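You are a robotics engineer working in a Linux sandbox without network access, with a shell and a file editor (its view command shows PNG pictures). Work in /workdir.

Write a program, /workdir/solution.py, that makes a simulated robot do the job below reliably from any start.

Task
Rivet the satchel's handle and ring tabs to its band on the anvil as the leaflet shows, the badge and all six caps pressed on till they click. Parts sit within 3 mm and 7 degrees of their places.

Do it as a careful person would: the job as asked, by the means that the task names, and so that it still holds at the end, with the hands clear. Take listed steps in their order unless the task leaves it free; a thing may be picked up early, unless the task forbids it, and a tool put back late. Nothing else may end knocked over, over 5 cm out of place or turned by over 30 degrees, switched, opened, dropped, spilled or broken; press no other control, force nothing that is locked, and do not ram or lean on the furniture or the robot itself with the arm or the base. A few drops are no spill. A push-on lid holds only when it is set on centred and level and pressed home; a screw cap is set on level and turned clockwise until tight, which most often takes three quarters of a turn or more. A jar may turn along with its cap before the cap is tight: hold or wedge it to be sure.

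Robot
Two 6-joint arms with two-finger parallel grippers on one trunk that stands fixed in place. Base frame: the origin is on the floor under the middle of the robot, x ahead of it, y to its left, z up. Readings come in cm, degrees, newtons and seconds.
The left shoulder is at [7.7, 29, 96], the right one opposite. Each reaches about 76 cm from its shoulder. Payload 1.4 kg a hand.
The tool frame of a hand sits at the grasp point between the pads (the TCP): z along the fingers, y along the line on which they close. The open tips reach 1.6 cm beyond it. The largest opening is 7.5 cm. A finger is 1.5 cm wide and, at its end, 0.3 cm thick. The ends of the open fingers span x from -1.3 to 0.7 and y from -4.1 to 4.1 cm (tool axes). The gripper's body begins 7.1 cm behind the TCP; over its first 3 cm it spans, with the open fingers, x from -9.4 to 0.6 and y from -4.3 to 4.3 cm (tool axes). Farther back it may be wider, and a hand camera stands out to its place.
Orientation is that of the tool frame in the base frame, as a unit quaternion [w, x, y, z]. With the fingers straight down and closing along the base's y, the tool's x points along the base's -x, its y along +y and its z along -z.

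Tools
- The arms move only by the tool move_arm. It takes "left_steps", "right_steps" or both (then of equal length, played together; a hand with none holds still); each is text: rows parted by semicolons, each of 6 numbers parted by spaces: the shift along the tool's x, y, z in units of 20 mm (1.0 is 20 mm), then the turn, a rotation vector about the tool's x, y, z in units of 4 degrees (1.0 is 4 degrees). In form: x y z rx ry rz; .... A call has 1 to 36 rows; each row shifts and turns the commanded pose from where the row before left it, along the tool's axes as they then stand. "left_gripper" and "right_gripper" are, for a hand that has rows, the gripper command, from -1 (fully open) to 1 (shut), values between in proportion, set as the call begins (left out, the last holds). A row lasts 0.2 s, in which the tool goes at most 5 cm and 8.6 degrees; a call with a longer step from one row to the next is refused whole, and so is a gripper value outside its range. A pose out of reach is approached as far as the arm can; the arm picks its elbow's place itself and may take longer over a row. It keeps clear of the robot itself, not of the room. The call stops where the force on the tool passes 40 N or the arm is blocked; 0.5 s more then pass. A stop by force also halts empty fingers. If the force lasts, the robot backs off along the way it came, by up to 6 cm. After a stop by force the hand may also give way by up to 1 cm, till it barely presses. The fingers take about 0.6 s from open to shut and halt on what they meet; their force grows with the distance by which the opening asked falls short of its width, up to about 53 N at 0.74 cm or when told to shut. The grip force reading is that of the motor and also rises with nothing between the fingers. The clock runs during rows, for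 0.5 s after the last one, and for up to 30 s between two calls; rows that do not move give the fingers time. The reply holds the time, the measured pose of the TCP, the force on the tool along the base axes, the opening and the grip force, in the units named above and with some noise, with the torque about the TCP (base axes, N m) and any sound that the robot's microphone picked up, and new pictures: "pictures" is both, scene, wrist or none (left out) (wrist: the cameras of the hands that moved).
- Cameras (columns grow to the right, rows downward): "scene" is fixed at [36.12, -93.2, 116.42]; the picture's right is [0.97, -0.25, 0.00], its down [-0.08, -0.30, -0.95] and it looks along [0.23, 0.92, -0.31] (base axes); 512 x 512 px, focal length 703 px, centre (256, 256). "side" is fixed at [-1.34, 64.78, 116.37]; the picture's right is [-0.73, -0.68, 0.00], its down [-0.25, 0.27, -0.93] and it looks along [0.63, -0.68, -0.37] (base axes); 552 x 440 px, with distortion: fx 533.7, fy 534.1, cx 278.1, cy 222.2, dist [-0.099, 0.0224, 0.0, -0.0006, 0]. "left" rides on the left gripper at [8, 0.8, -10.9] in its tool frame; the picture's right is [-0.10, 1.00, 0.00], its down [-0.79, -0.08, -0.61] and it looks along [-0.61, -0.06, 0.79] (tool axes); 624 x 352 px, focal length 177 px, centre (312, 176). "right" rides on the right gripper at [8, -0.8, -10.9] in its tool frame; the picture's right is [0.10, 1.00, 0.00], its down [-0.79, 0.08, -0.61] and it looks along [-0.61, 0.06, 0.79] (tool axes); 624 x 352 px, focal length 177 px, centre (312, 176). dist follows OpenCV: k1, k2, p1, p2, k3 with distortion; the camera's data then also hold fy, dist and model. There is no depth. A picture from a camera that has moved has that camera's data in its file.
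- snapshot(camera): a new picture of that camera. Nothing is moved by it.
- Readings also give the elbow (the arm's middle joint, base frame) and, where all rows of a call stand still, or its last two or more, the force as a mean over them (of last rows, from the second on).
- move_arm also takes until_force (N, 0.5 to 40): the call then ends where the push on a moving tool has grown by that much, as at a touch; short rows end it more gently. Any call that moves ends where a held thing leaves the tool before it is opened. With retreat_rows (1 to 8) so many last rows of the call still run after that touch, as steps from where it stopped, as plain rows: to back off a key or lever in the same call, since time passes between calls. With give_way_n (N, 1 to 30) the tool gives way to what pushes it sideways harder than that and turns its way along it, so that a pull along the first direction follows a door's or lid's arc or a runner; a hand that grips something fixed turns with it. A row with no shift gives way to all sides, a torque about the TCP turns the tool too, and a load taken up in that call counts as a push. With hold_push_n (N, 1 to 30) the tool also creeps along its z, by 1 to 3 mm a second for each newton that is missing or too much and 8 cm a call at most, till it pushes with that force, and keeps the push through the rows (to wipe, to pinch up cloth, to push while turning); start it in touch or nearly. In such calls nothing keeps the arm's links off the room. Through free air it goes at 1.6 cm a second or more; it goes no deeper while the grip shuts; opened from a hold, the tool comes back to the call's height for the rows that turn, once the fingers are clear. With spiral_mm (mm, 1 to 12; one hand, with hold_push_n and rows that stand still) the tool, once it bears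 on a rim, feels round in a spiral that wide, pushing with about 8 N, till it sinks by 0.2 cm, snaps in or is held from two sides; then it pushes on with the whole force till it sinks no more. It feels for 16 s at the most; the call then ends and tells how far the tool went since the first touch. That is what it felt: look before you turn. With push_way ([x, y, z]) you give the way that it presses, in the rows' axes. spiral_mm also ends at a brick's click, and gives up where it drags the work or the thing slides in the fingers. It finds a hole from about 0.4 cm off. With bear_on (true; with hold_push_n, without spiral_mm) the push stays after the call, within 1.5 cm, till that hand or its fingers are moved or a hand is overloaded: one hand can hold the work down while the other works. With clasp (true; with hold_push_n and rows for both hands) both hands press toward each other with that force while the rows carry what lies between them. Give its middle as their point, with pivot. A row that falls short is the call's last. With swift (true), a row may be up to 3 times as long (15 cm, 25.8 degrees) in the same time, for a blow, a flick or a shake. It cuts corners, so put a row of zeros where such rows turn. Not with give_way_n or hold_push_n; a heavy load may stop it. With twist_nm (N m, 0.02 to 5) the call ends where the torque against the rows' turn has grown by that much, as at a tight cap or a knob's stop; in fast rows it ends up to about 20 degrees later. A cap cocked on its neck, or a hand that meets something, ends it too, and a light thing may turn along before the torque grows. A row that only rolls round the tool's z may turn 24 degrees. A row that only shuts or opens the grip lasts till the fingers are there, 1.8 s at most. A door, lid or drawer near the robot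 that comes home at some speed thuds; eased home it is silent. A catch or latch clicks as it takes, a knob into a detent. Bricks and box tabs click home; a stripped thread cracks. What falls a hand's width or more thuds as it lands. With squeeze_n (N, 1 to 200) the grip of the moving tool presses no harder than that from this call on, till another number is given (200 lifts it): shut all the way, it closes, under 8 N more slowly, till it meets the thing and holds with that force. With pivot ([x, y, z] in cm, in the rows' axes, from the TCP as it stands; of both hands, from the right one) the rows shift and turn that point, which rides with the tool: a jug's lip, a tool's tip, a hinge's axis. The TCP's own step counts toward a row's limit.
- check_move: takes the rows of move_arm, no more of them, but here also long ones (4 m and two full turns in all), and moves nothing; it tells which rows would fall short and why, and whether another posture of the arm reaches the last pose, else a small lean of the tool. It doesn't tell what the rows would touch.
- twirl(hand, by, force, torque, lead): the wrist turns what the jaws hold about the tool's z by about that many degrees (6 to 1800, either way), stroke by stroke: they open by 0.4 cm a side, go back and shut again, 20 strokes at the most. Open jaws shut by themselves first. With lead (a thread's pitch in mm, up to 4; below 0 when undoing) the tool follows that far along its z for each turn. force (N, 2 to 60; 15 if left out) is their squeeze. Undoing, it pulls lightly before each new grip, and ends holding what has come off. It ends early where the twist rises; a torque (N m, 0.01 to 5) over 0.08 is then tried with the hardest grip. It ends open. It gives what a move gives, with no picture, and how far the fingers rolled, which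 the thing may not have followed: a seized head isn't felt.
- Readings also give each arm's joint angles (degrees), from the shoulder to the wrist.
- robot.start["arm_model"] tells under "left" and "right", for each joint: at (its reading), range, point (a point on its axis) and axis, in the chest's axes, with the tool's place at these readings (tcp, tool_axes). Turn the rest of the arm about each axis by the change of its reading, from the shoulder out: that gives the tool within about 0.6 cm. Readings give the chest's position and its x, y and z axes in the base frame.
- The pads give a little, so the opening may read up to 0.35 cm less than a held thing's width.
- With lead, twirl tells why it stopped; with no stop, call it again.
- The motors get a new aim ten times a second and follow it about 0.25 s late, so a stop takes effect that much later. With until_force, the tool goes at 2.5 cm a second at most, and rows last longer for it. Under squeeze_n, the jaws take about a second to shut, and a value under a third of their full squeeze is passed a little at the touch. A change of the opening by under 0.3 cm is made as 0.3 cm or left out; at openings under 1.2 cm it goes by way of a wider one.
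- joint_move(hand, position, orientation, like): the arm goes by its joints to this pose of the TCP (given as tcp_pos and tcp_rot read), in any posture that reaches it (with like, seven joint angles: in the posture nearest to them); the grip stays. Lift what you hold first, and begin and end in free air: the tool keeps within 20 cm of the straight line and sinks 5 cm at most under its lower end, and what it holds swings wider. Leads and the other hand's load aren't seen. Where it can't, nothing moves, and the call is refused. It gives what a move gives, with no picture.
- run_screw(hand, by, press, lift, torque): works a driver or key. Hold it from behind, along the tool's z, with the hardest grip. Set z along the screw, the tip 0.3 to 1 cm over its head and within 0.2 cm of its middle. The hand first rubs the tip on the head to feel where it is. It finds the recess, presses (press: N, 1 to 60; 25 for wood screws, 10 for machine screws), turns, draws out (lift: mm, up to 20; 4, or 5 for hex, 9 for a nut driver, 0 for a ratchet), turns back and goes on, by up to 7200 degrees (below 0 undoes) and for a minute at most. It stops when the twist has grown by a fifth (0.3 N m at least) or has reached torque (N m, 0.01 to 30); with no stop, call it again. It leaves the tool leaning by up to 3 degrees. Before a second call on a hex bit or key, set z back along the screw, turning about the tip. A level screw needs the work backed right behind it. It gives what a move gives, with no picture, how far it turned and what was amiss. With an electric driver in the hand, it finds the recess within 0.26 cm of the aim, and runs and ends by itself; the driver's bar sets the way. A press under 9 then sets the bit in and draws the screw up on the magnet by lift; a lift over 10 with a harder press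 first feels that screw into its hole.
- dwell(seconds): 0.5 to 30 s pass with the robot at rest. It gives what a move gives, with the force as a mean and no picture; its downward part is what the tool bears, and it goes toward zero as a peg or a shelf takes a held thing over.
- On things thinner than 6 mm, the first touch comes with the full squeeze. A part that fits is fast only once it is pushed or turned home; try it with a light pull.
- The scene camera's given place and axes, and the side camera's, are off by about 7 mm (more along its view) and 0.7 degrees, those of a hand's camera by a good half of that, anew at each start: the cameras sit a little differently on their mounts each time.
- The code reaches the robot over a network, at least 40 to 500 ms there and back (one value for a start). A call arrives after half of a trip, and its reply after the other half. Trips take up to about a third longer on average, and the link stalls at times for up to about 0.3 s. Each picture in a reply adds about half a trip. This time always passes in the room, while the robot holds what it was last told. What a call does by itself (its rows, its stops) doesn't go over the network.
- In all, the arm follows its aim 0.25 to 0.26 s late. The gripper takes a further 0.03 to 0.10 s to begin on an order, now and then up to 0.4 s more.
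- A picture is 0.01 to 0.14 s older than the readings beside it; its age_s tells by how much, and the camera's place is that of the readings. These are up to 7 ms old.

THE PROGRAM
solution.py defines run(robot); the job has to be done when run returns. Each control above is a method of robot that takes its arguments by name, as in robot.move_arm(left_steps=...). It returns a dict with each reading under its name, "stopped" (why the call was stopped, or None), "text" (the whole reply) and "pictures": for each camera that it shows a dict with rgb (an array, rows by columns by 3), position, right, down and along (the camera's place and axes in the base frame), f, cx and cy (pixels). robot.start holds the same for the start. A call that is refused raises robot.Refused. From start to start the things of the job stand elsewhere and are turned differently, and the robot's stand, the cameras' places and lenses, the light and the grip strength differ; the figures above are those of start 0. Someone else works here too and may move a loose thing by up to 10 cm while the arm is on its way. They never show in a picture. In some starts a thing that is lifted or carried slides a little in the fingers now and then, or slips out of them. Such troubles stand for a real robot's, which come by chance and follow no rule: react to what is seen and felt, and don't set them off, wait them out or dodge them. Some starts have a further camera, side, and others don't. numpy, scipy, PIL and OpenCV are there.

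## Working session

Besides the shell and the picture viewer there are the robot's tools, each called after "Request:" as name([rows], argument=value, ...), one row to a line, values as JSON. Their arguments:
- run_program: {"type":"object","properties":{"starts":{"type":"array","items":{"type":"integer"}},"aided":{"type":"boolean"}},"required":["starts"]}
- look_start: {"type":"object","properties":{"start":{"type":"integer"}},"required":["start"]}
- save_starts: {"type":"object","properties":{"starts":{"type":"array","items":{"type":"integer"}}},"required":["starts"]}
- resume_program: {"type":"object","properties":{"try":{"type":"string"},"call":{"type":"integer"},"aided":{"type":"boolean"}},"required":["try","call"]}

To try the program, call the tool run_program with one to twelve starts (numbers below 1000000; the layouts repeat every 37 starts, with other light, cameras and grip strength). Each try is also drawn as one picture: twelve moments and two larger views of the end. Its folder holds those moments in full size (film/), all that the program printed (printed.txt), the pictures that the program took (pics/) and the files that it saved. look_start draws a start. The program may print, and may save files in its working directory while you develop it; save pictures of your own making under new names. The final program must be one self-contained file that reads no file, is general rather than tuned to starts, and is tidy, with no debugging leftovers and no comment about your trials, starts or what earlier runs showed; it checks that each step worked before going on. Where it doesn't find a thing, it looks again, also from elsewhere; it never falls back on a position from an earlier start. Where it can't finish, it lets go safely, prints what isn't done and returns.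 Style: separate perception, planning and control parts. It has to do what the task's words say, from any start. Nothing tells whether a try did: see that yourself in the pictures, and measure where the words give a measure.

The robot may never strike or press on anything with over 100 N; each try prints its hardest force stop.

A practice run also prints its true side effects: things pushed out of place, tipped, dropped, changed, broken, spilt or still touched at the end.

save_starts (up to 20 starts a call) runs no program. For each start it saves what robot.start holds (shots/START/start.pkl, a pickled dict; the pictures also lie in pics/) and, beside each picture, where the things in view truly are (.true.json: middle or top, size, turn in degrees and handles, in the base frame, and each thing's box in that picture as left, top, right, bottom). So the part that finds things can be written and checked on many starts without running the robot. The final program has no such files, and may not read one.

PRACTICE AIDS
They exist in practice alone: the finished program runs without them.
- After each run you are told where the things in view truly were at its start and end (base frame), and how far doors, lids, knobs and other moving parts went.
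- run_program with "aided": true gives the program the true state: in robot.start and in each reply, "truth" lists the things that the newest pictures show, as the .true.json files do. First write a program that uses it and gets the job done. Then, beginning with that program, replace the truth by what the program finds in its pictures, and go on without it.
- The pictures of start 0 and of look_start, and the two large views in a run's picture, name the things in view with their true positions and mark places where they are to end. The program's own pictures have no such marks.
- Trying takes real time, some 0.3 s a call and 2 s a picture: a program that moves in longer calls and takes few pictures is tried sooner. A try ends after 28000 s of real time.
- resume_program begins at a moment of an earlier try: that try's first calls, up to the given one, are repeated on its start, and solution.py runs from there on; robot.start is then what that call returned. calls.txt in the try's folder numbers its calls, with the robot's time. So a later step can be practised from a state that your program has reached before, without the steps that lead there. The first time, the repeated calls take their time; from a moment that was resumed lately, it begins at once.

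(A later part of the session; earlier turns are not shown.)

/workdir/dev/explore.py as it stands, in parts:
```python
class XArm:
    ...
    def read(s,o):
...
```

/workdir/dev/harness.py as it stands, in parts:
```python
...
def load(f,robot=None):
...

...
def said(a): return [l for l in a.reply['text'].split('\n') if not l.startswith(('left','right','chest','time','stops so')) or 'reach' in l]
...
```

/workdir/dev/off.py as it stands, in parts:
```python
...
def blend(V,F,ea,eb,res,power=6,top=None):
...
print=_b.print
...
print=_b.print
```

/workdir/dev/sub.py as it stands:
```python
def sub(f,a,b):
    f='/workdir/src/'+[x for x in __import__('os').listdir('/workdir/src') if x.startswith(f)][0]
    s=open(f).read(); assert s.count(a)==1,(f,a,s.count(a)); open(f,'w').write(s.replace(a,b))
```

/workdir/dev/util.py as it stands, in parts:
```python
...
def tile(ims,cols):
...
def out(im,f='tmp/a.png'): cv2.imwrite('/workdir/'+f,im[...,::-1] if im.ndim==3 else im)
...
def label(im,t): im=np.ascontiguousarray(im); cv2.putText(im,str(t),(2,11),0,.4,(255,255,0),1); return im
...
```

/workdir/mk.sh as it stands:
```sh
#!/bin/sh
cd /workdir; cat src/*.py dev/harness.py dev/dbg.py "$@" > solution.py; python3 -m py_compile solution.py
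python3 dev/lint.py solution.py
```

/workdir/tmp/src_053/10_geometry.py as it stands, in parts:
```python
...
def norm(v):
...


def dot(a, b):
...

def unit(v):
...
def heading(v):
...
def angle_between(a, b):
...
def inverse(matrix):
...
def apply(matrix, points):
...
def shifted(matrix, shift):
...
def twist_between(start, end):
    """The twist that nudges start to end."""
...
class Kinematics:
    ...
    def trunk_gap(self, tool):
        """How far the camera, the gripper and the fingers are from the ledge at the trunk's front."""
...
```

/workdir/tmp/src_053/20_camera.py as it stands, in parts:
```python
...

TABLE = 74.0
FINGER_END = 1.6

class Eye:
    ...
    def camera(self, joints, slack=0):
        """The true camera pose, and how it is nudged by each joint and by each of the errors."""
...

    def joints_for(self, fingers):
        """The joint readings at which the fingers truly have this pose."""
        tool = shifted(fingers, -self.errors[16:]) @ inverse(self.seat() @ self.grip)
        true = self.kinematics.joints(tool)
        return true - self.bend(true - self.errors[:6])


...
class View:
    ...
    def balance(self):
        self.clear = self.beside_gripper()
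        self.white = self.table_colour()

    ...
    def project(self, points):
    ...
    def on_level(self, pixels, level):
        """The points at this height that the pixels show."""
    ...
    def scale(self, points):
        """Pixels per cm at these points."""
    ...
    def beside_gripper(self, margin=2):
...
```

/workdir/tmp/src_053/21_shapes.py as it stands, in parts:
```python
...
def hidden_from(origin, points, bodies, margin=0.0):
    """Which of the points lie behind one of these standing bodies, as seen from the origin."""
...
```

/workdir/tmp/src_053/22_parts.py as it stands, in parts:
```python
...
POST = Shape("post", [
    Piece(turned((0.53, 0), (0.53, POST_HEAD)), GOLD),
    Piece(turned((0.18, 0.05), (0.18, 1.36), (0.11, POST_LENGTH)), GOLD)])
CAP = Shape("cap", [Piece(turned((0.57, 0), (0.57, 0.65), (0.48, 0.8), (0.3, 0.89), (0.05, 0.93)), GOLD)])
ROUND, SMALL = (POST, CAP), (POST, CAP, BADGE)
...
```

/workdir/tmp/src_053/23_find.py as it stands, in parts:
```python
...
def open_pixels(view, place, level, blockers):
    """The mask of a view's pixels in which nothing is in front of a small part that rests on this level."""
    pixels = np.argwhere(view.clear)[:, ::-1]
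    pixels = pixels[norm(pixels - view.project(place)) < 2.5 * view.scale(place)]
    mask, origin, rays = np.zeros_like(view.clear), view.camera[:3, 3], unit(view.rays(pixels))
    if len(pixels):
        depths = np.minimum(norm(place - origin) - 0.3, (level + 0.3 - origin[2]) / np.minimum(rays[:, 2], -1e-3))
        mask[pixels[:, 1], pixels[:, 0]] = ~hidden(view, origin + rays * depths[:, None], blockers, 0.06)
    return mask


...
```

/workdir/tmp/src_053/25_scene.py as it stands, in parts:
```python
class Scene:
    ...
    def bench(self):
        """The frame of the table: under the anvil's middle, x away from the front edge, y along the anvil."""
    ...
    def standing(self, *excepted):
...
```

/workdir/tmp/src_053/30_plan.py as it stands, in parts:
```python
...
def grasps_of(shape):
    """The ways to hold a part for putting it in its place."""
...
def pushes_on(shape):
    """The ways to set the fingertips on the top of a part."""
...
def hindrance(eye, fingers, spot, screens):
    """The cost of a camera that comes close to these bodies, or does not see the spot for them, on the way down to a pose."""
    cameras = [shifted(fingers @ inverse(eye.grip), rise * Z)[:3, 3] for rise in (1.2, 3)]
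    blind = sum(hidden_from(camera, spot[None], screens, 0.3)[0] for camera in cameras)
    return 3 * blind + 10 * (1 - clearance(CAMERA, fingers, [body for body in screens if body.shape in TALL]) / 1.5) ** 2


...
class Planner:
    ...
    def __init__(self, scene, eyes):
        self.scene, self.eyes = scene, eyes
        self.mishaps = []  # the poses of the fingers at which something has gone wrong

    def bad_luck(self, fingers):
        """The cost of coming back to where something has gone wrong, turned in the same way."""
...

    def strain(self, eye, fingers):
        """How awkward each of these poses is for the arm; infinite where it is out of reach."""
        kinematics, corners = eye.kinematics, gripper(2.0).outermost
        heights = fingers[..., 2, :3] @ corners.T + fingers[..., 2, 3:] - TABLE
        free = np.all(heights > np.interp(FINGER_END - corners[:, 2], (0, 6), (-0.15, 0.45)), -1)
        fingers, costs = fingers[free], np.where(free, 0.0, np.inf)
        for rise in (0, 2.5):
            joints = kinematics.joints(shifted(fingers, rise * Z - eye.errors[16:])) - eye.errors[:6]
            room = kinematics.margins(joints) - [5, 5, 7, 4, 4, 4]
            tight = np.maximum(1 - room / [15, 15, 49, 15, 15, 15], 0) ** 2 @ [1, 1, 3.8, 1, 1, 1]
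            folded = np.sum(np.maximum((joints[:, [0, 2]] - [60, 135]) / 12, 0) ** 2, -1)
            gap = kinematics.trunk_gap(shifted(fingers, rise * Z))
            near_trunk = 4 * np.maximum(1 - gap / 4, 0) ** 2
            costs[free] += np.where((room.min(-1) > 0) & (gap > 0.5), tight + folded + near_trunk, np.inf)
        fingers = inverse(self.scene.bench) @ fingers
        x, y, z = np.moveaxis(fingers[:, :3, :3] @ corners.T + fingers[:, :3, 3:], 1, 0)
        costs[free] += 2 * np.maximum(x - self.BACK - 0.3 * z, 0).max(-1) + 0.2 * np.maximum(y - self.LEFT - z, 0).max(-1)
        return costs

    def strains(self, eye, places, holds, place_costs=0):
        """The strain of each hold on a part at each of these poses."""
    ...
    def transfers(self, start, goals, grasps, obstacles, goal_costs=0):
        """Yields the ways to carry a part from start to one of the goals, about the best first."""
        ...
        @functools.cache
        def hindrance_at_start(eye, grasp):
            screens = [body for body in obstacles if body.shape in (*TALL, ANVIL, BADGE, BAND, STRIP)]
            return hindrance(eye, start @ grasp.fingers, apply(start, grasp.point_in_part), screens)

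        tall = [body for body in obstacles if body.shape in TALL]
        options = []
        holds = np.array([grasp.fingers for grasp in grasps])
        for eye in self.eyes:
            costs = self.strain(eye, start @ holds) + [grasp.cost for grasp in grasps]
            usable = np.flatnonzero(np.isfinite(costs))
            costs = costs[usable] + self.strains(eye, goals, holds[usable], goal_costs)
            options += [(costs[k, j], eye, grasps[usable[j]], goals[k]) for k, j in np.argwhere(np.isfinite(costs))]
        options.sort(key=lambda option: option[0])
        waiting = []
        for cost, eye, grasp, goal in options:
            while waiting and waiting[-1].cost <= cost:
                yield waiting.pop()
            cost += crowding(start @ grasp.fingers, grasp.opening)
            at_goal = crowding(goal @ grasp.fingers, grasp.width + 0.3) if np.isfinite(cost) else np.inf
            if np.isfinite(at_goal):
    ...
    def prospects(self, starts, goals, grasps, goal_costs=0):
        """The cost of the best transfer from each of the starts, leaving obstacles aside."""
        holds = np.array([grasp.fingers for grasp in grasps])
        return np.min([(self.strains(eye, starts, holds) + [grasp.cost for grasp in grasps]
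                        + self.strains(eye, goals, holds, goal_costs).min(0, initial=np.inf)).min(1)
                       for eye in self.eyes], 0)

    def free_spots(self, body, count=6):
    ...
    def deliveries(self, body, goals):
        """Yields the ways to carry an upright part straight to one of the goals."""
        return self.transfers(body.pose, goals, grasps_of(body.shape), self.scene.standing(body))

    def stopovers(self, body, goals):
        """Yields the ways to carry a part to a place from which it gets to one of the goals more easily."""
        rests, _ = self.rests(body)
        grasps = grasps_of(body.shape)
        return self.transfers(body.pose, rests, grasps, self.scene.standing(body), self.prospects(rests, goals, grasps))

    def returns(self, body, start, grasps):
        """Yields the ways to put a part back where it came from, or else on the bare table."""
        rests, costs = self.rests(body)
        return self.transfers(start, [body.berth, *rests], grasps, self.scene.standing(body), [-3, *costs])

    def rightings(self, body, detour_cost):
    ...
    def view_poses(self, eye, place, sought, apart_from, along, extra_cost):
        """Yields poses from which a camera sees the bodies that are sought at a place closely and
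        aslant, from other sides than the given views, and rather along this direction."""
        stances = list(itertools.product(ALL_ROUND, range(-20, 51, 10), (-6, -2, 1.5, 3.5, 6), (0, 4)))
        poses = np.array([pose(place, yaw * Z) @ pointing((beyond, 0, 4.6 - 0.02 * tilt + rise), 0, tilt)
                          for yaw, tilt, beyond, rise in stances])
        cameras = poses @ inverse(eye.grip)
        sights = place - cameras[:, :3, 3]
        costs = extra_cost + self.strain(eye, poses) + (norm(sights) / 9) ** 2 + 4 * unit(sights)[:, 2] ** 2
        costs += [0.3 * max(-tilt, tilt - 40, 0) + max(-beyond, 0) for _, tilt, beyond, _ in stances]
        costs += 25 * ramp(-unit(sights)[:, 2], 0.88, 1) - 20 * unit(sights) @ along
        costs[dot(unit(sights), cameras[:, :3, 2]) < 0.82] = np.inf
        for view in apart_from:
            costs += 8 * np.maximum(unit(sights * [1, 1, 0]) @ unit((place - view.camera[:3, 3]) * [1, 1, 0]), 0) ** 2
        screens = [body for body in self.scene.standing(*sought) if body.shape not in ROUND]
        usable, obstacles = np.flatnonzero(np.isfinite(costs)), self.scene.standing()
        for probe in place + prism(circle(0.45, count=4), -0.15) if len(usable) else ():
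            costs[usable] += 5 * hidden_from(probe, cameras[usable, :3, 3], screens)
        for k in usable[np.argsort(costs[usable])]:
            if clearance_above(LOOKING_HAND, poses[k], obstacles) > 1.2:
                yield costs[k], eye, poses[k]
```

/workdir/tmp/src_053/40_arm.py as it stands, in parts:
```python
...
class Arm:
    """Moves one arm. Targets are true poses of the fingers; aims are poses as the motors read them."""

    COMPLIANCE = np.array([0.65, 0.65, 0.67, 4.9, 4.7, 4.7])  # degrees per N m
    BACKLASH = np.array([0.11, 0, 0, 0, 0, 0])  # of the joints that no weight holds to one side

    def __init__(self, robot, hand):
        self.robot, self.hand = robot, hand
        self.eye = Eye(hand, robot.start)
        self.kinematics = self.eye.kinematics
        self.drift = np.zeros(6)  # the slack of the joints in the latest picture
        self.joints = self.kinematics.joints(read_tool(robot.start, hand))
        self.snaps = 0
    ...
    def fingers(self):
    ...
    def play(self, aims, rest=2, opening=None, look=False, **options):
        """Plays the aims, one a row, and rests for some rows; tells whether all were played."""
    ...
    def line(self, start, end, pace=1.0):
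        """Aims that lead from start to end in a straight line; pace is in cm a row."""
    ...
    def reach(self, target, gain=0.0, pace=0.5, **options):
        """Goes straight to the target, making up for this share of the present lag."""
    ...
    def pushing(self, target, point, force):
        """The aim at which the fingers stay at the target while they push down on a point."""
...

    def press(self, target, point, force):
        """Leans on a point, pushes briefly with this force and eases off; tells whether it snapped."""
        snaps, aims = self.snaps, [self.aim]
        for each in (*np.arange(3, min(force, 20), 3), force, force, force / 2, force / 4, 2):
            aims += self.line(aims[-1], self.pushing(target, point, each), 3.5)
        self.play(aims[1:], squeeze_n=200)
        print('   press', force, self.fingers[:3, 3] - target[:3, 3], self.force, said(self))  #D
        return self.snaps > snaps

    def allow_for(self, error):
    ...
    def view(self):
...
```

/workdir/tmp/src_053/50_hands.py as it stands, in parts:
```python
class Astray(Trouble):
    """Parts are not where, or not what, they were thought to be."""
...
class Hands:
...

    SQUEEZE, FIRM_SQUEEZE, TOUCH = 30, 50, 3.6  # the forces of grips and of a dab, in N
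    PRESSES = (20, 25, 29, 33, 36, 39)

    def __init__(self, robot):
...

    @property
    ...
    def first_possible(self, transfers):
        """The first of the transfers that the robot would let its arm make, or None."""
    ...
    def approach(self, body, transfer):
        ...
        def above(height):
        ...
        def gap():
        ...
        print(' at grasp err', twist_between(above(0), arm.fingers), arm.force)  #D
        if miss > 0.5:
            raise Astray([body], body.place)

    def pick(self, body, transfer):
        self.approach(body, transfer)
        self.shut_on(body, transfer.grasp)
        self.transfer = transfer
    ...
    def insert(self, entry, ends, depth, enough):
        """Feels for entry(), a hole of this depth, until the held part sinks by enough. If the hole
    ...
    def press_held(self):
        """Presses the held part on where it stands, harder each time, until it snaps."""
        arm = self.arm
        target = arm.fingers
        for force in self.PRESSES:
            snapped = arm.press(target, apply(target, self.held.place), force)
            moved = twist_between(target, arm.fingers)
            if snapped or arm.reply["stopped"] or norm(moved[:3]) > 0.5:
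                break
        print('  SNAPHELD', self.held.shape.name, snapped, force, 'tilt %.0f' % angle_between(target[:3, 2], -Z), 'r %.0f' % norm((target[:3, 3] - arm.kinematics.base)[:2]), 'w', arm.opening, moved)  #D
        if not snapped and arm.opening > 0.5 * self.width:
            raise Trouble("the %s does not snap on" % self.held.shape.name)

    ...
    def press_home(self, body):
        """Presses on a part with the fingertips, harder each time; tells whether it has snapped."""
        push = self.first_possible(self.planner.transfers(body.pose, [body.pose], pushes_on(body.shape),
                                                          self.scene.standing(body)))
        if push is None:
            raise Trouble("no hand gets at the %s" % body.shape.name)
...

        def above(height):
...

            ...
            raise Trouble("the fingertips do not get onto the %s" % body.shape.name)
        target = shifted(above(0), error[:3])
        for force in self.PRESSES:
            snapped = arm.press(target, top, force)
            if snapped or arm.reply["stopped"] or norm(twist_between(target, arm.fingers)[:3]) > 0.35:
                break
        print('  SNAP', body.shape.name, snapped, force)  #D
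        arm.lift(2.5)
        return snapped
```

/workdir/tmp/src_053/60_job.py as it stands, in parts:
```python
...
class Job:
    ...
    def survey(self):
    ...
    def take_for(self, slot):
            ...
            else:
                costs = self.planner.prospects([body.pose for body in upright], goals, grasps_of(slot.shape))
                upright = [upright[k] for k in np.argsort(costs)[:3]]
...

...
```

```bash
cd /workdir; cat tmp/g1.py; python3 tmp/g1.py post | tail -40; cat tmp/e3.py
```

```text
import re,glob,sys
import numpy as np
rows=[]
for f in sorted(glob.glob('/workdir/runs/0[45]*/dev.txt')):
    run=f.split('/')[-2]
    if int(run[:3])<45: continue
    cur=None
    for l in open(f):
        if l.startswith(('PLAN','RELAY')):
            cur=None
            m=re.search(r'(post|cap) \[(.*?)\]->.*?(left|right) cost (\S+) tilt (\d+)->',l)
            if m and m[1]==sys.argv[1]: cur=dict(run=run,kind=l[:4],p=np.array(m[2].split(),float),hand=m[3],tilt=int(m[5]),dabs=[],res='',err=None,f=None,w='',ih=''); rows.append(cur)
        elif cur is not None:
            if l.startswith(' at grasp err'): cur['err']=np.array(l.split('[')[1].split(']')[0].split(),float)[:3]; cur['f']=np.array(l.split('[')[2].split(']')[0].split(),float)
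            if l.startswith('   dab'): cur['dabs'].append(float(l.split('[')[1].split(']')[0].split()[2]))
            if l.startswith(' shut'): cur['w']+=l.strip()[:18]
            if l.startswith('TROUBLE'): cur['res']+=' T:'+l[8:40].strip(); cur=None
rows=[r for r in rows if r['err'] is not None]
print(len(rows))
for r in sorted(rows,key=lambda r:r['dabs'][0] if r['dabs'] else 0):
    if abs(r['err'][2])>0.15 or r['f'][2]>3.5 or r['dabs'] and sys.argv[1]=='post' and abs(r['dabs'][0])>0.27 or r['res']: print(r['run'],r['kind'],r['p'],r['hand'],r['tilt'],r['err'],r['f'],r['w'],r['dabs'][:1],len(r['dabs']),r['res'])
print(np.percentile([r['f'][2] for r in rows],[5,25,50,75,90,95,99]))
print(np.percentile([r['dabs'][0] for r in rows if r['dabs']],[1,5,25,50,75,95,99]))
046_start68 PLAN [48.  15.6 74. ] left 35 [ 0.   -0.04  0.05] [-0.41  0.04  0.27] shut w 0.30 of 0.3 [-0.03] 5  T:no post can be taken up call 104
049_start119 PLAN [39.6  3.5 74.8] left 25 [0.14 0.01 0.36] [-2.29  1.12  8.07] shut w 0.31 of 0.3 [-0.03] 21 
049_start123 PLAN [ 33.  -21.7  74. ] right 15 [0.05 0.01 0.21] [-1.13 -0.76  7.72] shut w 0.32 of 0.3 [-0.02] 6 
052_start69 PLAN [35.8 11.8 74. ] left 25 [ 0.03 -0.06  0.12] [-0.53  0.72  0.  ] shut w 0.31 of 0.3 [-0.01] 36  T:the post does not go into its pl
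046_start39 RELA [34.8 -8.5 74.5] right 33 [ 0.01 -0.06  0.33] [-0.02  0.84  5.38] shut w 0.96 of 1.1 [] 0 
046_start42 RELA [57.  16.4 77. ] left 45 [-3.75  0.93 -1.72] [-20.92  -4.07   7.66]  [] 0  T:a post is not where it should be
046_start45 PLAN [39.9  3.3 74.8] right 45 [0.16 0.08 0.41] [-2.5  -2.23  6.42] shut w 0.32 of 0.3 [0.0] 9 
046_start65 RELA [ 37.6 -27.5  74.7] right 21 [-0.15 -0.12  0.2 ] [-3.44 -0.36  6.71] shut w 0.90 of 1.1 [] 0 
046_start65 RELA [46.1 -5.6 74.5] right 39 [-0.06 -0.08  0.18] [-2.31 -2.97  3.76] shut w 0.99 of 1.1 [] 0 
046_start68 PLAN [45.7 14.  74. ] left 20 [-0.08 -0.05 -0.06] [-1.21  0.31  0.22] shut w 0.33 of 0.3 [] 0  T:the left arm was stopped on its
046_start68 PLAN [48.3 15.4 74. ] left 20 [-0.04 -0.11 -0.07] [ 0.83 -0.27  0.04] shut w 0.31 of 0.3 [] 0  T:the left arm was stopped on its
048_start59 RELA [ 47.5 -13.6  76.9] right 27 [ 0.01 -0.07  0.27] [-3.04 -1.54  6.84] shut w 0.92 of 1.1 [] 0 
049_start119 PLAN [39.8  3.5 74.6] right 45 [ 0.34 -0.08  0.58] [-3.36 -2.21  7.95]  [] 0  T:a post is not where it should be
049_start136 PLAN [ 65.5 -11.1  74. ] right 40 [-0.   -0.08  0.05] [ 1.41  0.56 -0.23] shut w 0.00 of 0.3 [] 0  T:a post is not where it should be
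050_start64 PLAN [37.3 -1.8 74.1] left 30 [-0.08  0.06 -0.06] [ 0.06 -0.12 -0.17] shut w 0.00 of 0.3 [] 0  T:a post is not where it should be
052_start69 PLAN [36.  11.7 74. ] left 25 [-0.07  0.04 -0.01] [-0.96  0.58  0.44] shut on head 0.68shut w 0.68 of 0.3 [] 0  T:a post is not where it should be
052_start71 PLAN [42.5 -5.9 74. ] right 15 [-0.02 -0.04  0.07] [0.23 0.15 0.78] shut w 0.29 of 0.3 [] 0  T:the right arm was stopped on its
052_start71 PLAN [ 20.1 -30.   74. ] right 20 [ 0.11 -0.02  0.04] [ 0.03 -0.09  0.37] shut on head 1.07shut w 0.00 of 0.3 [] 0  T:a post is not where it should be
052_start71 PLAN [ 20.1 -30.1  74. ] right 20 [0.02 0.02 0.03] [-0.08  0.05  0.53] shut on head 1.1shut w 0.00 of 0.3 [] 0  T:a post is not where it should be
052_start71 PLAN [ 20.1 -30.1  74. ] right 20 [ 0.03 -0.03 -0.08] [0.18 0.08 0.59] shut on head 1.1shut w 0.00 of 0.3 [] 0  T:a post is not where it should be
052_start71 PLAN [ 20.1 -30.   74. ] right 20 [-0.03 -0.06 -0.04] [ 0.56 -0.17  0.1 ] shut on head 1.1shut w 0.00 of 0.3 [] 0  T:a post is not where it should be
052_start71 PLAN [ 20.  -30.2  74. ] right 20 [-0.01 -0.01 -0.02] [-0.23  0.01  0.78] shut on head 1.1shut w 0.00 of 0.3 [] 0  T:a post is not where it should be
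052_start71 PLAN [ 20.  -30.3  74. ] right 20 [0.08 0.03 0.02] [-0.18 -0.19  0.13] shut on head 1.1shut w 0.00 of 0.3 [] 0  T:a post is not where it should be
052_start71 PLAN [ 20.  -30.2  74. ] right 34 [-0.09  0.    0.02] [-0.3   0.21  0.27] shut on head 1.07shut w 0.00 of 0.3 [] 0  T:a post is not where it should be
052_start72 PLAN [36.9  5.7 74. ] right 5 [-0.01  0.03  0.05] [ 0.05 -0.08  0.41] shut w 0.31 of 0.3 [] 0  T:the right arm was stopped on its
052_start72 RELA [ 42.5 -12.   74.6] right 21 [0.08 0.01 0.6 ] [-2.45 -1.79  7.15]  [] 0  T:a post is not where it should be
052_start72 RELA [ 42.2 -11.9  74.5] right 45 [-0.01  0.    0.38] [-3.58 -2.83  6.77] shut w 0.00 of 1.1 [] 0  T:a post is not where it should be
052_start74 RELA [ 43.4 -15.7  74.5] right 33 [0.06 0.07 0.15] [-0.88  0.78  3.85] shut w 0.97 of 1.1 [] 0 
053_start106 RELA [53.6  4.4 74.8] left 25 [ 0.03 -0.07 -0.05] [-1.01  0.81  0.55] shut w 0.05 of 0.3 [] 0  T:a post is not where it should be
053_start106 RELA [53.6  4.5 74.8] left 20 [ 0.08  0.04 -0.05] [ 1.59 -0.71 -0.23] shut w 0.09 of 0.3 [] 0  T:a post is not where it should be
053_start110 PLAN [ 48.4 -21.   74.1] right 5 [ 0.01 -0.05 -0.1 ] [0.08 0.21 0.31] shut w 0.32 of 0.3 [] 0  T:the right arm was stopped on its
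045_start9 PLAN [ 54.  -14.1  74.1] right 20 [ 0.07 -0.06  0.  ] [-1.17  0.05  0.51] shut w 0.32 of 0.3 [0.02] 36  T:the post does not go into its pl
052_start69 PLAN [65.9  8.8 74. ] left 45 [ 0.05 -0.03  0.06] [-1.05  0.54 -0.08] shut w 0.34 of 0.3 [0.02] 36  T:the post does not go into its pl
050_start61 PLAN [35.7 -1.5 74.8] left 35 [0.07 0.11 0.4 ] [-3.63  2.38  6.45] shut w 0.30 of 0.3 [0.03] 4 
046_start45 PLAN [40.4 -1.  74. ] right 30 [-0.04 -0.05  0.05] [-0.64 -0.41  0.59] shut w 0.32 of 0.3 [0.04] 36  T:the post does not go into its pl
049_start119 PLAN [39.5  3.5 74.8] left 25 [ 0.    0.01 -0.05] [-0.45  0.32  0.61] shut w 0.31 of 0.3 [0.06] 36  T:the post does not go into its pl
047_start99 PLAN [50.7 -9.9 76.8] right 16 [ 0.02  0.01 -0.02] [ 0.1  -0.02  0.47] shut w 0.31 of 0.3 [0.29] 12  T:a post is not where it should be
047_start99 PLAN [63.   2.1 76.5] right 46 [-0.08 -0.02 -0.  ] [-1.96 -0.92  0.4 ] shut w 0.32 of 0.3 [0.62] 4  T:a post is not where it should be
[-0.3165  0.1     0.34    0.55    0.906   3.5215  7.5121]
[-0.51   -0.318  -0.2    -0.15   -0.09    0.01    0.0764]
exec(open('/workdir/dev/off.py').read())
run=sys.argv[1]; ims=[]
for n in sys.argv[2:]:
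    S=load('/workdir/runs/%s/v/%04d.pkl'%(run,int(n))); v=S['v']; sc=S['sc']
    B=[b for b in sc.bodies() if b.shape.radius>5 or v.shows(outer_frame(v,b)[:3,3])]
    ims.append(label(draw(v,B,s=3,box=(162,20,462,250),blockers=sc.bodies()),n))
out(tile(ims,2),'tmp/b.png')
```

```bash
cd /workdir; cat tmp/e4.py; grep -n "STEP DONE\|call" runs/053_start107/dev.txt | sed -n 8,22p | cut -c1-120; ls runs/053_start107/v | tr '\n' ' ' | grep -o "02[5-9].\.pkl\|03[0-3].\.pkl" | tr '\n' ' '; awk '/PLAN.*post \[21/{c++} c==1' runs/053_start107/dev.txt | grep "dab\|level" | head -42 | cut -c1-120
```

```text
# held part / target overlay zoom: RUN calls...
exec(open('/workdir/dev/off.py').read())
run=sys.argv[1]; ims=[]
for n in sys.argv[2:]:
    S=load('/workdir/runs/%s/v/%04d.pkl'%(run,int(n))); v=S['v']; sc=S['sc']
    b=S['held'] or min((b for b in sc.loose),key=lambda b:norm(outer_frame(v,b)[:3,3]-v.fingers[:3,3]))
    c=v.project(apply(v.fingers,FINGER_END*Z)); r=36; s=6
    im=zoom(v.raw,s).copy()
    for bb in [b]:
        P=outer_frame(v,bb)
        for pc in bb.shape.pieces:
            uv=v.project(apply(P,pc.corners)); uv=uv[hull(uv)]
            cv2.polylines(im,[((uv+.5)*s).round().astype(np.int32)],True,(255,0,0),1)
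    x0,y0=int(c[0]-r)*s,int(c[1]-r)*s
    ims.append(label(im[max(y0,0):y0+2*r*s,max(x0,0):x0+2*r*s].copy(),'%s %s %s'%(run[-3:],n,v.eye.hand)))
out(tile(ims,3))
18:ANVIL [41.62 -0.9  74.  ] 90.1 call 109 cpu 71 mem ['182000', '166752']
20:ANVIL [41.62 -0.9  74.  ] 90.1 call 109 cpu 71 mem ['182000', '166752']
31:EXAMINED post [31.6  3.1 74. ] t0 0.82 -> post [31.5  3.1 74. ] t0 0.96 3 None call 134
94: RESULT post at 12.1 cm from  q 0.80 [ 0.07  0.21  0.08 -2.57 -1.21  0.  ] None call 217
95: RESULT post at 9.6 cm from t q 0.81 [ 0.06  0.17  0.04 -0.66 -1.47  0.  ] None call 217
96: RESULT post at 7.5 cm from t q 0.73 [ 0.06  0.11  0.01  0.62 -0.17 -0.  ] None call 217
97:STEP DONE the post at 12.1 cm from the anvil's middle call 217 real 635
226:TROUBLE the post does not go into its place call 339
229:EXAMINED post [21.2  7.6 74. ] t0 0.83 -> post [21.1  7.8 74.1] t0 0.62 3 None call 360
231:EXAMINED post [47.8  9.  74. ] t0 0.71 -> post [47.7  9.3 74. ] t0 0.00 3 None call 373
233:EXAMINED post [46.  14.1 74.8] t0 0.59 -> post [46.3 13.8 74.8] t0 0.00 3 None call 380
235:EXAMINED post [47.7 15.1 74. ] t0 0.53 -> post [47.6 15.4 74. ] t0 0.00 3 None call 386
237:ANVIL [41.62 -0.9  74.  ] 90.1 call 393 cpu 133 mem ['182000', '170080']
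239: RESULT post at 12.1 cm from  q 0.95 [-0.02  0.11 -0.03 -1.98 -1.42 -0.  ] None call 400
240: RESULT post at 9.6 cm from t q 0.96 [-0.02  0.08 -0.02  0.91 -2.23  0.  ] None call 400
0250.pkl 0253.pkl 0269.pkl 0271.pkl 0281.pkl 0283.pkl 0286.pkl 0300.pkl 0314.pkl 0328.pkl    dab [ 0.06 -0.17 -0.52] seen [ 0.08 -0.18 -0.52 -0.29 -0.35  0.56] h 76.13 [-1.   0.1  2. ]
   levelled [-0.09  0.05  0.45] None
   dab [ 0.08  0.14 -0.09] seen [ 0.09  0.15 -0.09  0.23 -0.39  0.07] h 76.56 [ 1.  -0.7  4.1]
   dab [ 0.05  0.01 -0.11] seen [ 0.06  0.01 -0.11  0.12 -0.36  0.13] h 76.54 [-0.4 -0.3  3.5]
   dab [-0.    0.   -0.13] seen [ 0.01  0.01 -0.13  0.18 -0.27  0.17] h 76.53 [ 0.3 -0.2  3.4]
   dab [ 0.04  0.03 -0.12] seen [ 0.05  0.04 -0.12  0.34 -0.18  0.19] h 76.54 [1.2 0.  4. ]
   dab [ 0.04 -0.07 -0.04] seen [ 0.05 -0.06 -0.04  0.21 -0.52  0.18] h 76.62 [-0.1 -0.3  3.1]
   dab [-0.03 -0.15 -0.06] seen [-0.03 -0.14 -0.06  0.18 -0.03  0.26] h 76.59 [ 0.1 -0.8  3.2]
   dab [ 0.08 -0.17 -0.04] seen [ 0.1  -0.17 -0.04  0.11 -0.5   0.2 ] h 76.61 [ 1.2 -0.3  3.5]
   dab [-0.03 -0.13 -0.09] seen [-0.03 -0.12 -0.08  0.21  0.1   0.03] h 76.57 [ 0.1 -0.5  2.9]
   dab [ 0.04  0.09 -0.06] seen [ 0.05  0.09 -0.06 -0.11 -0.09  0.26] h 76.60 [-0.3 -0.4  4.3]
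   levelled [-0.01  0.01  0.06] None
   dab [-0.08  0.16 -0.06] seen [-0.07  0.16 -0.06  0.17 -0.08  0.4 ] h 76.61 [-0.9 -0.5  3.4]
   dab [-0.05  0.09 -0.08] seen [-0.05  0.08 -0.08 -0.15  0.04  0.46] h 76.58 [-0.1 -0.3  4. ]
   dab [ 0.03  0.03 -0.09] seen [ 0.04  0.02 -0.09 -0.14 -0.2   0.32] h 76.57 [-0.7 -0.4  3.3]
   dab [ 0.04  0.03 -0.09] seen [ 0.04  0.02 -0.09 -0.08 -0.1   0.44] h 76.57 [ 0.8 -0.1  4.1]
   dab [-0.01 -0.04 -0.07] seen [-0.   -0.05 -0.07 -0.12 -0.21  0.43] h 76.59 [-0.5 -0.7  4. ]
   dab [ 0.01 -0.02 -0.1 ] seen [ 0.01 -0.03 -0.1  -0.16  0.05  0.36] h 76.56 [1.3 0.4 3.6]
   dab [ 0.12 -0.08 -0.07] seen [ 0.13 -0.08 -0.07 -0.   -0.11  0.03] h 76.59 [ 0.9 -0.8  4.2]
   dab [ 0.01 -0.1  -0.05] seen [ 0.02 -0.11 -0.05 -0.21 -0.06  0.13] h 76.61 [ 0.6 -1.   4.4]
   dab [-0.02 -0.02  0.02] seen [-0.02 -0.02  0.02 -0.03 -0.01  0.6 ] h 76.68 [-0.6 -0.2  3.3]
   levelled [ 0.   -0.   -0.01] None
   dab [-0.02  0.12 -0.04] seen [-0.03  0.13 -0.04  0.13  0.19  0.51] h 76.62 [ 0.4 -0.4  3.7]
   dab [ 0.02  0.13 -0.05] seen [ 0.02  0.13 -0.05  0.16 -0.06  0.46] h 76.61 [ 1.3 -0.1  3.8]
   dab [-0.1   0.05 -0.05] seen [-0.1   0.05 -0.05  0.06  0.1   0.34] h 76.61 [-2.  -0.6  3.6]
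   dab [ 0.01  0.08 -0.05] seen [-0.    0.08 -0.05  0.01  0.24  0.44] h 76.61 [-0.  -0.5  3.5]
   dab [-0.05  0.08 -0.07] seen [-0.06  0.09 -0.07  0.21  0.19  0.29] h 76.59 [-0.4  0.   3. ]
   dab [-0.04  0.06 -0.08] seen [-0.05  0.06 -0.08  0.    0.27  0.31] h 76.58 [ 1.1 -0.5  4.3]
   dab [ 0.06 -0.05 -0.07] seen [ 0.06 -0.04 -0.07  0.13 -0.04  0.32] h 76.59 [ 0.7 -0.1  4.1]
   dab [-0.07 -0.01 -0.07] seen [-0.08 -0.   -0.07  0.11  0.23  0.31] h 76.59 [-0.7 -0.5  3.8]
   dab [ 0.15 -0.06 -0.02] seen [ 0.16 -0.07 -0.02 -0.23 -0.19  0.12] h 76.64 [-1.4 -0.8  3.8]
   levelled [-0.    0.    0.02] None
   dab [ 0.07  0.08 -0.06] seen [ 0.09  0.09 -0.06  0.15 -0.46  0.09] h 76.60 [ 0.5 -0.4  3.9]
   dab [ 0.    0.02 -0.05] seen [ 0.01  0.01 -0.05 -0.37 -0.29  0.28] h 76.61 [ 0.5 -0.2  3.9]
   dab [-0.13  0.23 -0.05] seen [-0.13  0.23 -0.06  0.02 -0.31  0.55] h 76.61 [-0.7 -0.1  3.8]
   dab [-0.11  0.1  -0.01] seen [-0.11  0.09 -0.01 -0.13 -0.13  0.71] h 76.65 [-0.  -0.6  3.6]
   dab [-0.    0.01  0.03] seen [ 0.    0.01  0.02 -0.09 -0.24  0.43] h 76.69 [ 0.3 -0.3  4.6]
   dab [ 0.12 -0.07  0.01] seen [ 0.13 -0.07  0.01 -0.07 -0.49  0.25] h 76.67 [ 0.8 -0.5  4.3]
   dab [ 0.01 -0.09  0.  ] seen [ 0.02 -0.09 -0.   -0.01 -0.27  0.23] h 76.66 [ 0.2 -0.6  4.4]
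   dab [-0.04 -0.14 -0.08] seen [-0.03 -0.14 -0.08 -0.08 -0.12  0.12] h 76.59 [-0.6 -0.8  4. ]
```

```bash
cd /workdir; python3 tmp/e4.py 053_start107 269 271 281 283 286 300; cp tmp/a.png tmp/a1.png; ls runs/053_start107/v | head -80 | tr '\n' ' '
```

```text
0024.pkl 0027.pkl 0029.pkl 0031.pkl 0033.pkl 0035.pkl 0037.pkl 0039.pkl 0041.pkl 0043.pkl 0045.pkl 0048.pkl 0050.pkl 0053.pkl 0056.pkl 0059.pkl 0062.pkl 0065.pkl 0067.pkl 0069.pkl 0072.pkl 0074.pkl 0076.pkl 0078.pkl 0081.pkl 0083.pkl 0085.pkl 0088.pkl 0090.pkl 0092.pkl 0094.pkl 0096.pkl 0098.pkl 0101.pkl 0104.pkl 0106.pkl 0109.pkl 0112.pkl 0114.pkl 0118.pkl 0120.pkl 0123.pkl 0130.pkl 0132.pkl 0134.pkl 0137.pkl 0139.pkl 0142.pkl 0144.pkl 0147.pkl 0157.pkl 0159.pkl 0164.pkl 0166.pkl 0169.pkl 0178.pkl 0180.pkl 0184.pkl 0186.pkl 0189.pkl 0203.pkl 0212.pkl 0214.pkl 0217.pkl 0220.pkl 0222.pkl 0226.pkl 0228.pkl 0231.pkl 0242.pkl 0244.pkl 0248.pkl 0250.pkl 0253.pkl 0269.pkl 0271.pkl 0281.pkl 0283.pkl 0286.pkl 0300.pkl 
```

View /workdir/tmp/a.png

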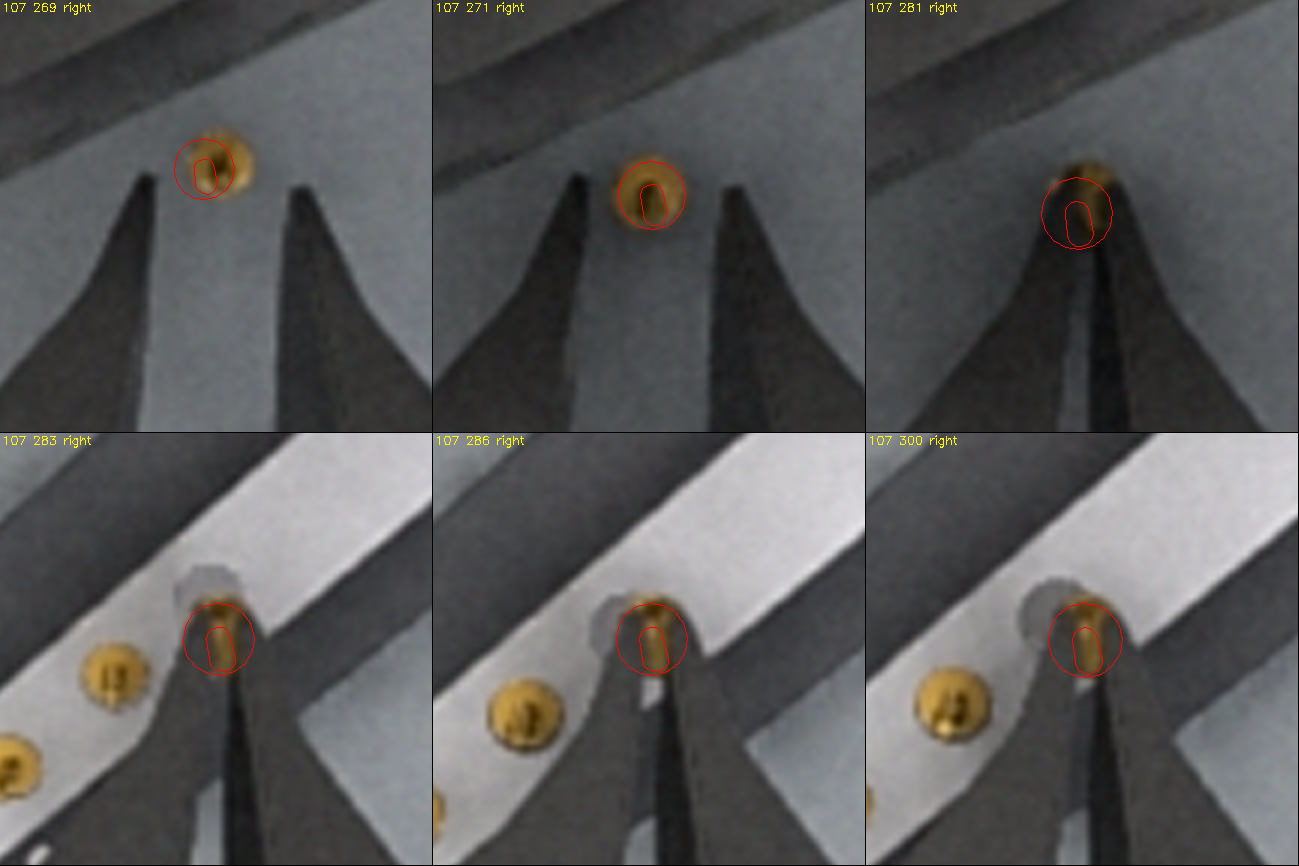

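```bash
cd /workdir; cat > tmp/ed54.py <<'EOF'
import sys; sys.path.insert(0,'/workdir/dev')
from sub import sub
# ---- press
sub('40','''    def press(self, target, point, force):
        """Leans on a point, pushes briefly with this force and eases off; tells whether it snapped."""
        snaps, aims = self.snaps, [self.aim]
        for each in (*np.arange(3, min(force, 20), 3), force, force, force / 2, force / 4, 2):
            aims += self.line(aims[-1], self.pushing(target, point, each), 3.5)
        self.play(aims[1:], squeeze_n=200)
        print('   press', force, self.fingers[:3, 3] - target[:3, 3], self.force, said(self))  #D
        return self.snaps > snaps
''','''    def strength(self, target, point):
        """The hardest push on a point that keeps the shoulder's lag within its limit."""
        idle, loaded = (self.kinematics.joints(self.lead @ self.pushing(target, point, force))[1] for force in (0, 20))
        return 20 * (self.joints[1] + self.MOST_LAG - idle) / (loaded - idle)

    def press(self, target, point, leeway):
        """Presses on a point, harder each time and at last for longer, until something snaps or the
        fingers have moved by the leeway; tells whether it has snapped."""
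        snaps, most = self.snaps, min(self.strength(target, point), self.PRESSES[-1])
        for force in (*(each for each in self.PRESSES if each < most), most):
            aims, held = [self.aim], (force - 2, force) * 3 * int(force == most)
            for each in (*np.arange(3, min(force, 20), 3), force, force, *held, force / 2, force / 4, 2):
                aims += self.line(aims[-1], self.pushing(target, point, each), 3.5)
            self.play(aims[1:], squeeze_n=200)
            print('   press %d' % force, self.fingers[:3, 3] - target[:3, 3], self.force, 'most %.1f' % most, len(aims), said(self))  #D
            if self.snaps > snaps or self.reply["stopped"] or norm((self.fingers - target)[:3, 3]) > leeway:
                break
        self.last_force = force  #D
        return self.snaps > snaps
''')
sub('40','''    BACKLASH = np.array([0.11, 0, 0, 0, 0, 0])  # of the joints that no weight holds to one side
''','''    BACKLASH = np.array([0.11, 0, 0, 0, 0, 0])  # of the joints that no weight holds to one side
    MOST_LAG = 11.2  # an arm whose shoulder trails its aim by much more is stopped as blocked
    PRESSES = (20, 25, 29, 33, 37)  # in N
''')
sub('50','''    PRESSES = (20, 25, 29, 33, 36, 39)
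''','')
sub('50','''        """Presses the held part on where it stands, harder each time, until it snaps."""
        arm = self.arm
        target = arm.fingers
        for force in self.PRESSES:
            snapped = arm.press(target, apply(target, self.held.place), force)
            moved = twist_between(target, arm.fingers)
            if snapped or arm.reply["stopped"] or norm(moved[:3]) > 0.5:
                break
        print('  SNAPHELD', self.held.shape.name, snapped, force, 'tilt %.0f' % angle_between(target[:3, 2], -Z), 'r %.0f' % norm((target[:3, 3] - arm.kinematics.base)[:2]), 'w', arm.opening, moved)  #D
        if not snapped and arm.opening > 0.5 * self.width:
            raise''','''        """Presses the held part on where it stands."""
        arm = self.arm
        target = arm.fingers
        snapped = arm.press(target, apply(target, self.held.place), 0.5)
        print('  SNAPHELD', self.held.shape.name, snapped, round(arm.last_force), 'tilt %.0f' % angle_between(target[:3, 2], -Z), 'r %.0f' % norm((target[:3, 3] - arm.kinematics.base)[:2]), 'w', arm.opening, twist_between(target, arm.fingers))  #D
        if not snapped and arm.opening > 0.5 * self.width:
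            self.planner.strong_reach[arm.eye] -= 4
            raise''')
sub('50','''        """Presses on a part with the fingertips, harder each time; tells whether it has snapped."""
        push = self.first_possible(self.planner.transfers(body.pose, [body.pose], pushes_on(body.shape),
                                                          self.scene.standing(body)))
''','''        """Presses on a part with the fingertips; tells whether it has snapped."""
        push = self.first_possible(self.planner.pushes(body))
''')
sub('50','''        target = shifted(above(0), error[:3])
        for force in self.PRESSES:
            snapped = arm.press(target, top, force)
            if snapped or arm.reply["stopped"] or norm(twist_between(target, arm.fingers)[:3]) > 0.35:
                break
        print('  SNAP', body.shape.name, snapped, force)  #D
''','''        snapped = arm.press(shifted(above(0), error[:3]), top, 0.35)
        print('  SNAP', body.shape.name, snapped, round(arm.last_force))  #D
''')
# ---- planner
sub('30','''        self.mishaps = []  # the poses of the fingers at which something has gone wrong
''','''        self.mishaps = []  # the poses of the fingers at which something has gone wrong
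        self.strong_reach = dict.fromkeys(eyes, 54)  # how far from its base each arm can press hard enough
''')
sub('30','''    def strain(self, eye, fingers):''','''    def feebleness(self, goals):
        """The cost, for each arm and goal, of having to press a part home there."""
        return 1.5 * np.maximum([[norm((goal[:3, 3] - eye.kinematics.base)[:2]) - self.strong_reach[eye] for goal in goals]
                                 for eye in self.eyes], 0)

    def by_arm(self, goals, goal_costs):
        """Pairs each eye with the costs of the goals, which may be the same for both."""
        return zip(self.eyes, np.broadcast_to(goal_costs, (len(self.eyes), len(goals))))

    def strain(self, eye, fingers):''')
sub('30','''            joints = kinematics.joints(shifted(fingers, rise * Z - eye.errors[16:])) - eye.errors[:6]
''','''            tools = shifted(fingers, rise * Z - eye.errors[16:])
            joints = kinematics.joints(tools) - eye.errors[:6]
''')
sub('30','''            gap = kinematics.trunk_gap(shifted(fingers, rise * Z))
            near_trunk = 4 * np.maximum(1 - gap / 4, 0) ** 2
            costs[free] += np.where((room.min(-1) > 0) & (gap > 0.5), tight + folded + near_trunk, np.inf)
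''','''            gap = kinematics.trunk_gap(tools)
            near_trunk = 4 * np.maximum(1 - gap / 4, 0) ** 2 + 20 * np.maximum(0.7 - gap, 0)
            costs[free] += np.where((room.min(-1) > 0) & (gap > -1.5), tight + folded + near_trunk, np.inf)
''')
sub('30','''        for eye in self.eyes:
            costs = self.strain(eye, start @ holds) + [grasp.cost for grasp in grasps]
            usable = np.flatnonzero(np.isfinite(costs))
            costs = costs[usable] + self.strains(eye, goals, holds[usable], goal_costs)
''','''        for eye, extras in self.by_arm(goals, goal_costs):
            costs = self.strain(eye, start @ holds) + [grasp.cost for grasp in grasps]
            usable = np.flatnonzero(np.isfinite(costs))
            costs = costs[usable] + self.strains(eye, goals, holds[usable], extras)
''')
sub('30','''                        + self.strains(eye, goals, holds, goal_costs).min(0, initial=np.inf)).min(1)
                       for eye in self.eyes], 0)
''','''                        + self.strains(eye, goals, holds, extras).min(0, initial=np.inf)).min(1)
                       for eye, extras in self.by_arm(goals, goal_costs)], 0)

    def outlook(self, shape, starts, goals):
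        """The prospects of upright parts of this shape; caps are pressed home by the hand that brings them."""
        return self.prospects(starts, goals, grasps_of(shape), self.feebleness(goals) * (shape is CAP))
''')
sub('30','''        return self.transfers(body.pose, goals, grasps_of(body.shape), self.scene.standing(body))
''','''        return self.transfers(body.pose, goals, grasps_of(body.shape), self.scene.standing(body),
                              self.feebleness(goals) * (body.shape is CAP))

    def pushes(self, body):
        """Yields the ways to press on a part where it is."""
        return self.transfers(body.pose, [body.pose], pushes_on(body.shape), self.scene.standing(body),
                              self.feebleness([body.pose]))
''')
sub('30','''        grasps = grasps_of(body.shape)
        return self.transfers(body.pose, rests, grasps, self.scene.standing(body), self.prospects(rests, goals, grasps))
''','''        return self.transfers(body.pose, rests, grasps_of(body.shape), self.scene.standing(body),
                              self.outlook(body.shape, rests, goals))
''')
sub('30','''        """Yields the ways to put a part back where it came from, or else on the bare table."""
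        rests, costs = self.rests(body)
        return self.transfers(start, [body.berth, *rests], grasps, self.scene.standing(body), [-3, *costs])
''','''        """Yields the ways to put a part back where it came from or, rather if it is a post or cap, on the bare table."""
        rests, costs = self.rests(body)
        return self.transfers(start, [body.berth, *rests], grasps, self.scene.standing(body),
                              [2 if body.shape in ROUND else -3, *costs])
''')
sub('60','''costs = self.planner.prospects([body.pose for body in upright], goals, grasps_of(slot.shape))''','''costs = self.planner.outlook(slot.shape, [body.pose for body in upright], goals)''')
# ---- ledge
sub('20','''    def joints_for(self, fingers):''','''    def ledge_hides(self, cameras, spots):
        """Whether the ledge of the robot's trunk is between these places of the camera and these spots."""
        x, z = self.kinematics.LEDGE
        sights, edge = spots - cameras, self.kinematics.base + self.errors[16:] + (x + 0.5, 0, z) - cameras
        return (edge[..., 0] > 0) & (sights[..., 0] * edge[..., 2] > sights[..., 2] * edge[..., 0])

    def joints_for(self, fingers):''')
sub('20','''        self.clear = self.beside_gripper()
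''','''        spots = self.on_level(np.dstack(np.indices(self.raw.shape[:2])[::-1]), TABLE)
        self.clear = self.beside_gripper() * ~self.eye.ledge_hides(self.camera[:3, 3], spots)
''')
sub('30','''    blind = sum(hidden_from(camera, spot[None], screens, 0.3)[0] for camera in cameras)
''','''    blind = sum(hidden_from(camera, spot[None], screens, 0.3)[0] or eye.ledge_hides(camera, spot - X) for camera in cameras)
''')
sub('30','''        costs[dot(unit(sights), cameras[:, :3, 2]) < 0.82] = np.inf
''','''        costs[(dot(unit(sights), cameras[:, :3, 2]) < 0.82) | eye.ledge_hides(cameras[:, :3, 3], place - 2 * X)] = np.inf
''')
sub('23','''    """The mask of a view's pixels in which nothing is in front of a small part that rests on this level."""
    pixels = np.argwhere(view.clear)[:, ::-1]
    pixels = pixels[norm(pixels - view.project(place)) < 2.5 * view.scale(place)]
''','''    """The mask of a view's pixels that have nothing in front of a small part on this level, and not the floor behind it."""
    pixels = np.argwhere(view.clear)[:, ::-1]
    pixels = pixels[norm(pixels - view.project(place)) < 2.5 * view.scale(place)]
    pixels = pixels[apply(inverse(view.eye.bench), view.on_level(pixels, TABLE))[:, 0] > TABLE_FRONT]
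''')
sub('20','''TABLE = 74.0
''','''TABLE, TABLE_FRONT = 74.0, -21.8  # the height of its top, and the x of its edge from the anvil's middle
''')
# ---- deep grip
sub('50','''        if miss > 0.5:
            raise Astray([body], body.place)
''','''        if miss > 0.5:
            raise Astray([body], body.place)
        if body.shape is POST and grasp.width < 1 and arm.force[2] > 4 and gap() > 0.35:  # down on the table, so too low
            arm.reach(shifted(arm.fingers, 0.7 * Z))
            print(' raised', twist_between(above(0), arm.fingers), arm.force)  #D
''')
EOF
python3 tmp/ed54.py && ./mk.sh; python3 - <<'EOF'
exec(open('/workdir/dev/off.py').read())
# table front edge in several runs: from tour views
for run in ('053_start107','053_start108','053_start110','052_start74','052_start72','050_start63'):
    S=load('/workdir/runs/%s/survey.pkl'%run); sc=S['sc']
    print(run,sc.bench[:3,3],heading(sc.bench[:3,0]),[v.eye.errors[16:] for v in (S['V'][0],S['V'][12])])
ims=[]
for run in ('053_start107','053_start108','053_start110','052_start74','052_start72','050_start63'):
    S=load('/workdir/runs/%s/survey.pkl'%run); sc=S['sc']
    im=blend(S['V'],sc.bench,(-30,-10),(-35,35),0.1)
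    im=np.clip(im*128,0,255).astype(np.uint8); im=np.ascontiguousarray(im); cv2.line(im,(82,0),(82,700),(255,0,0),1)
    ims.append(label(im,run[-3:]))
out(tile(ims,6))
EOF
```

```text
053_start107 [41.62 -0.9  74.  ] 0.09294090285289326 [array([ 0.03, -0.19,  0.16]), array([-0.95,  0.21,  0.01])]
053_start108 [36.8  -5.98 74.  ] 0.017380211548153387 [array([-1.68, -0.25,  0.4 ]), array([ 0.66,  0.22, -0.6 ])]
053_start110 [41.89  9.27 74.  ] 0.4726490942890341 [array([-0.34, -0.14,  0.17]), array([ 0.23,  0.02, -0.22])]
052_start74 [51.68 -1.76 74.  ] -0.16511344639935754 [array([-0.97, -0.16,  0.41]), array([ 0.47,  0.16, -0.28])]
052_start72 [46.85 -6.17 74.  ] 0.018866824012142073 [array([-0.17, -0.12,  0.55]), array([-0.62,  0.28, -0.16])]
050_start63 [47.3   8.85 74.  ] -0.18312872239902547 [array([-0.56, -0.11,  0.31]), array([-1.14,  0.01,  0.17])]
```

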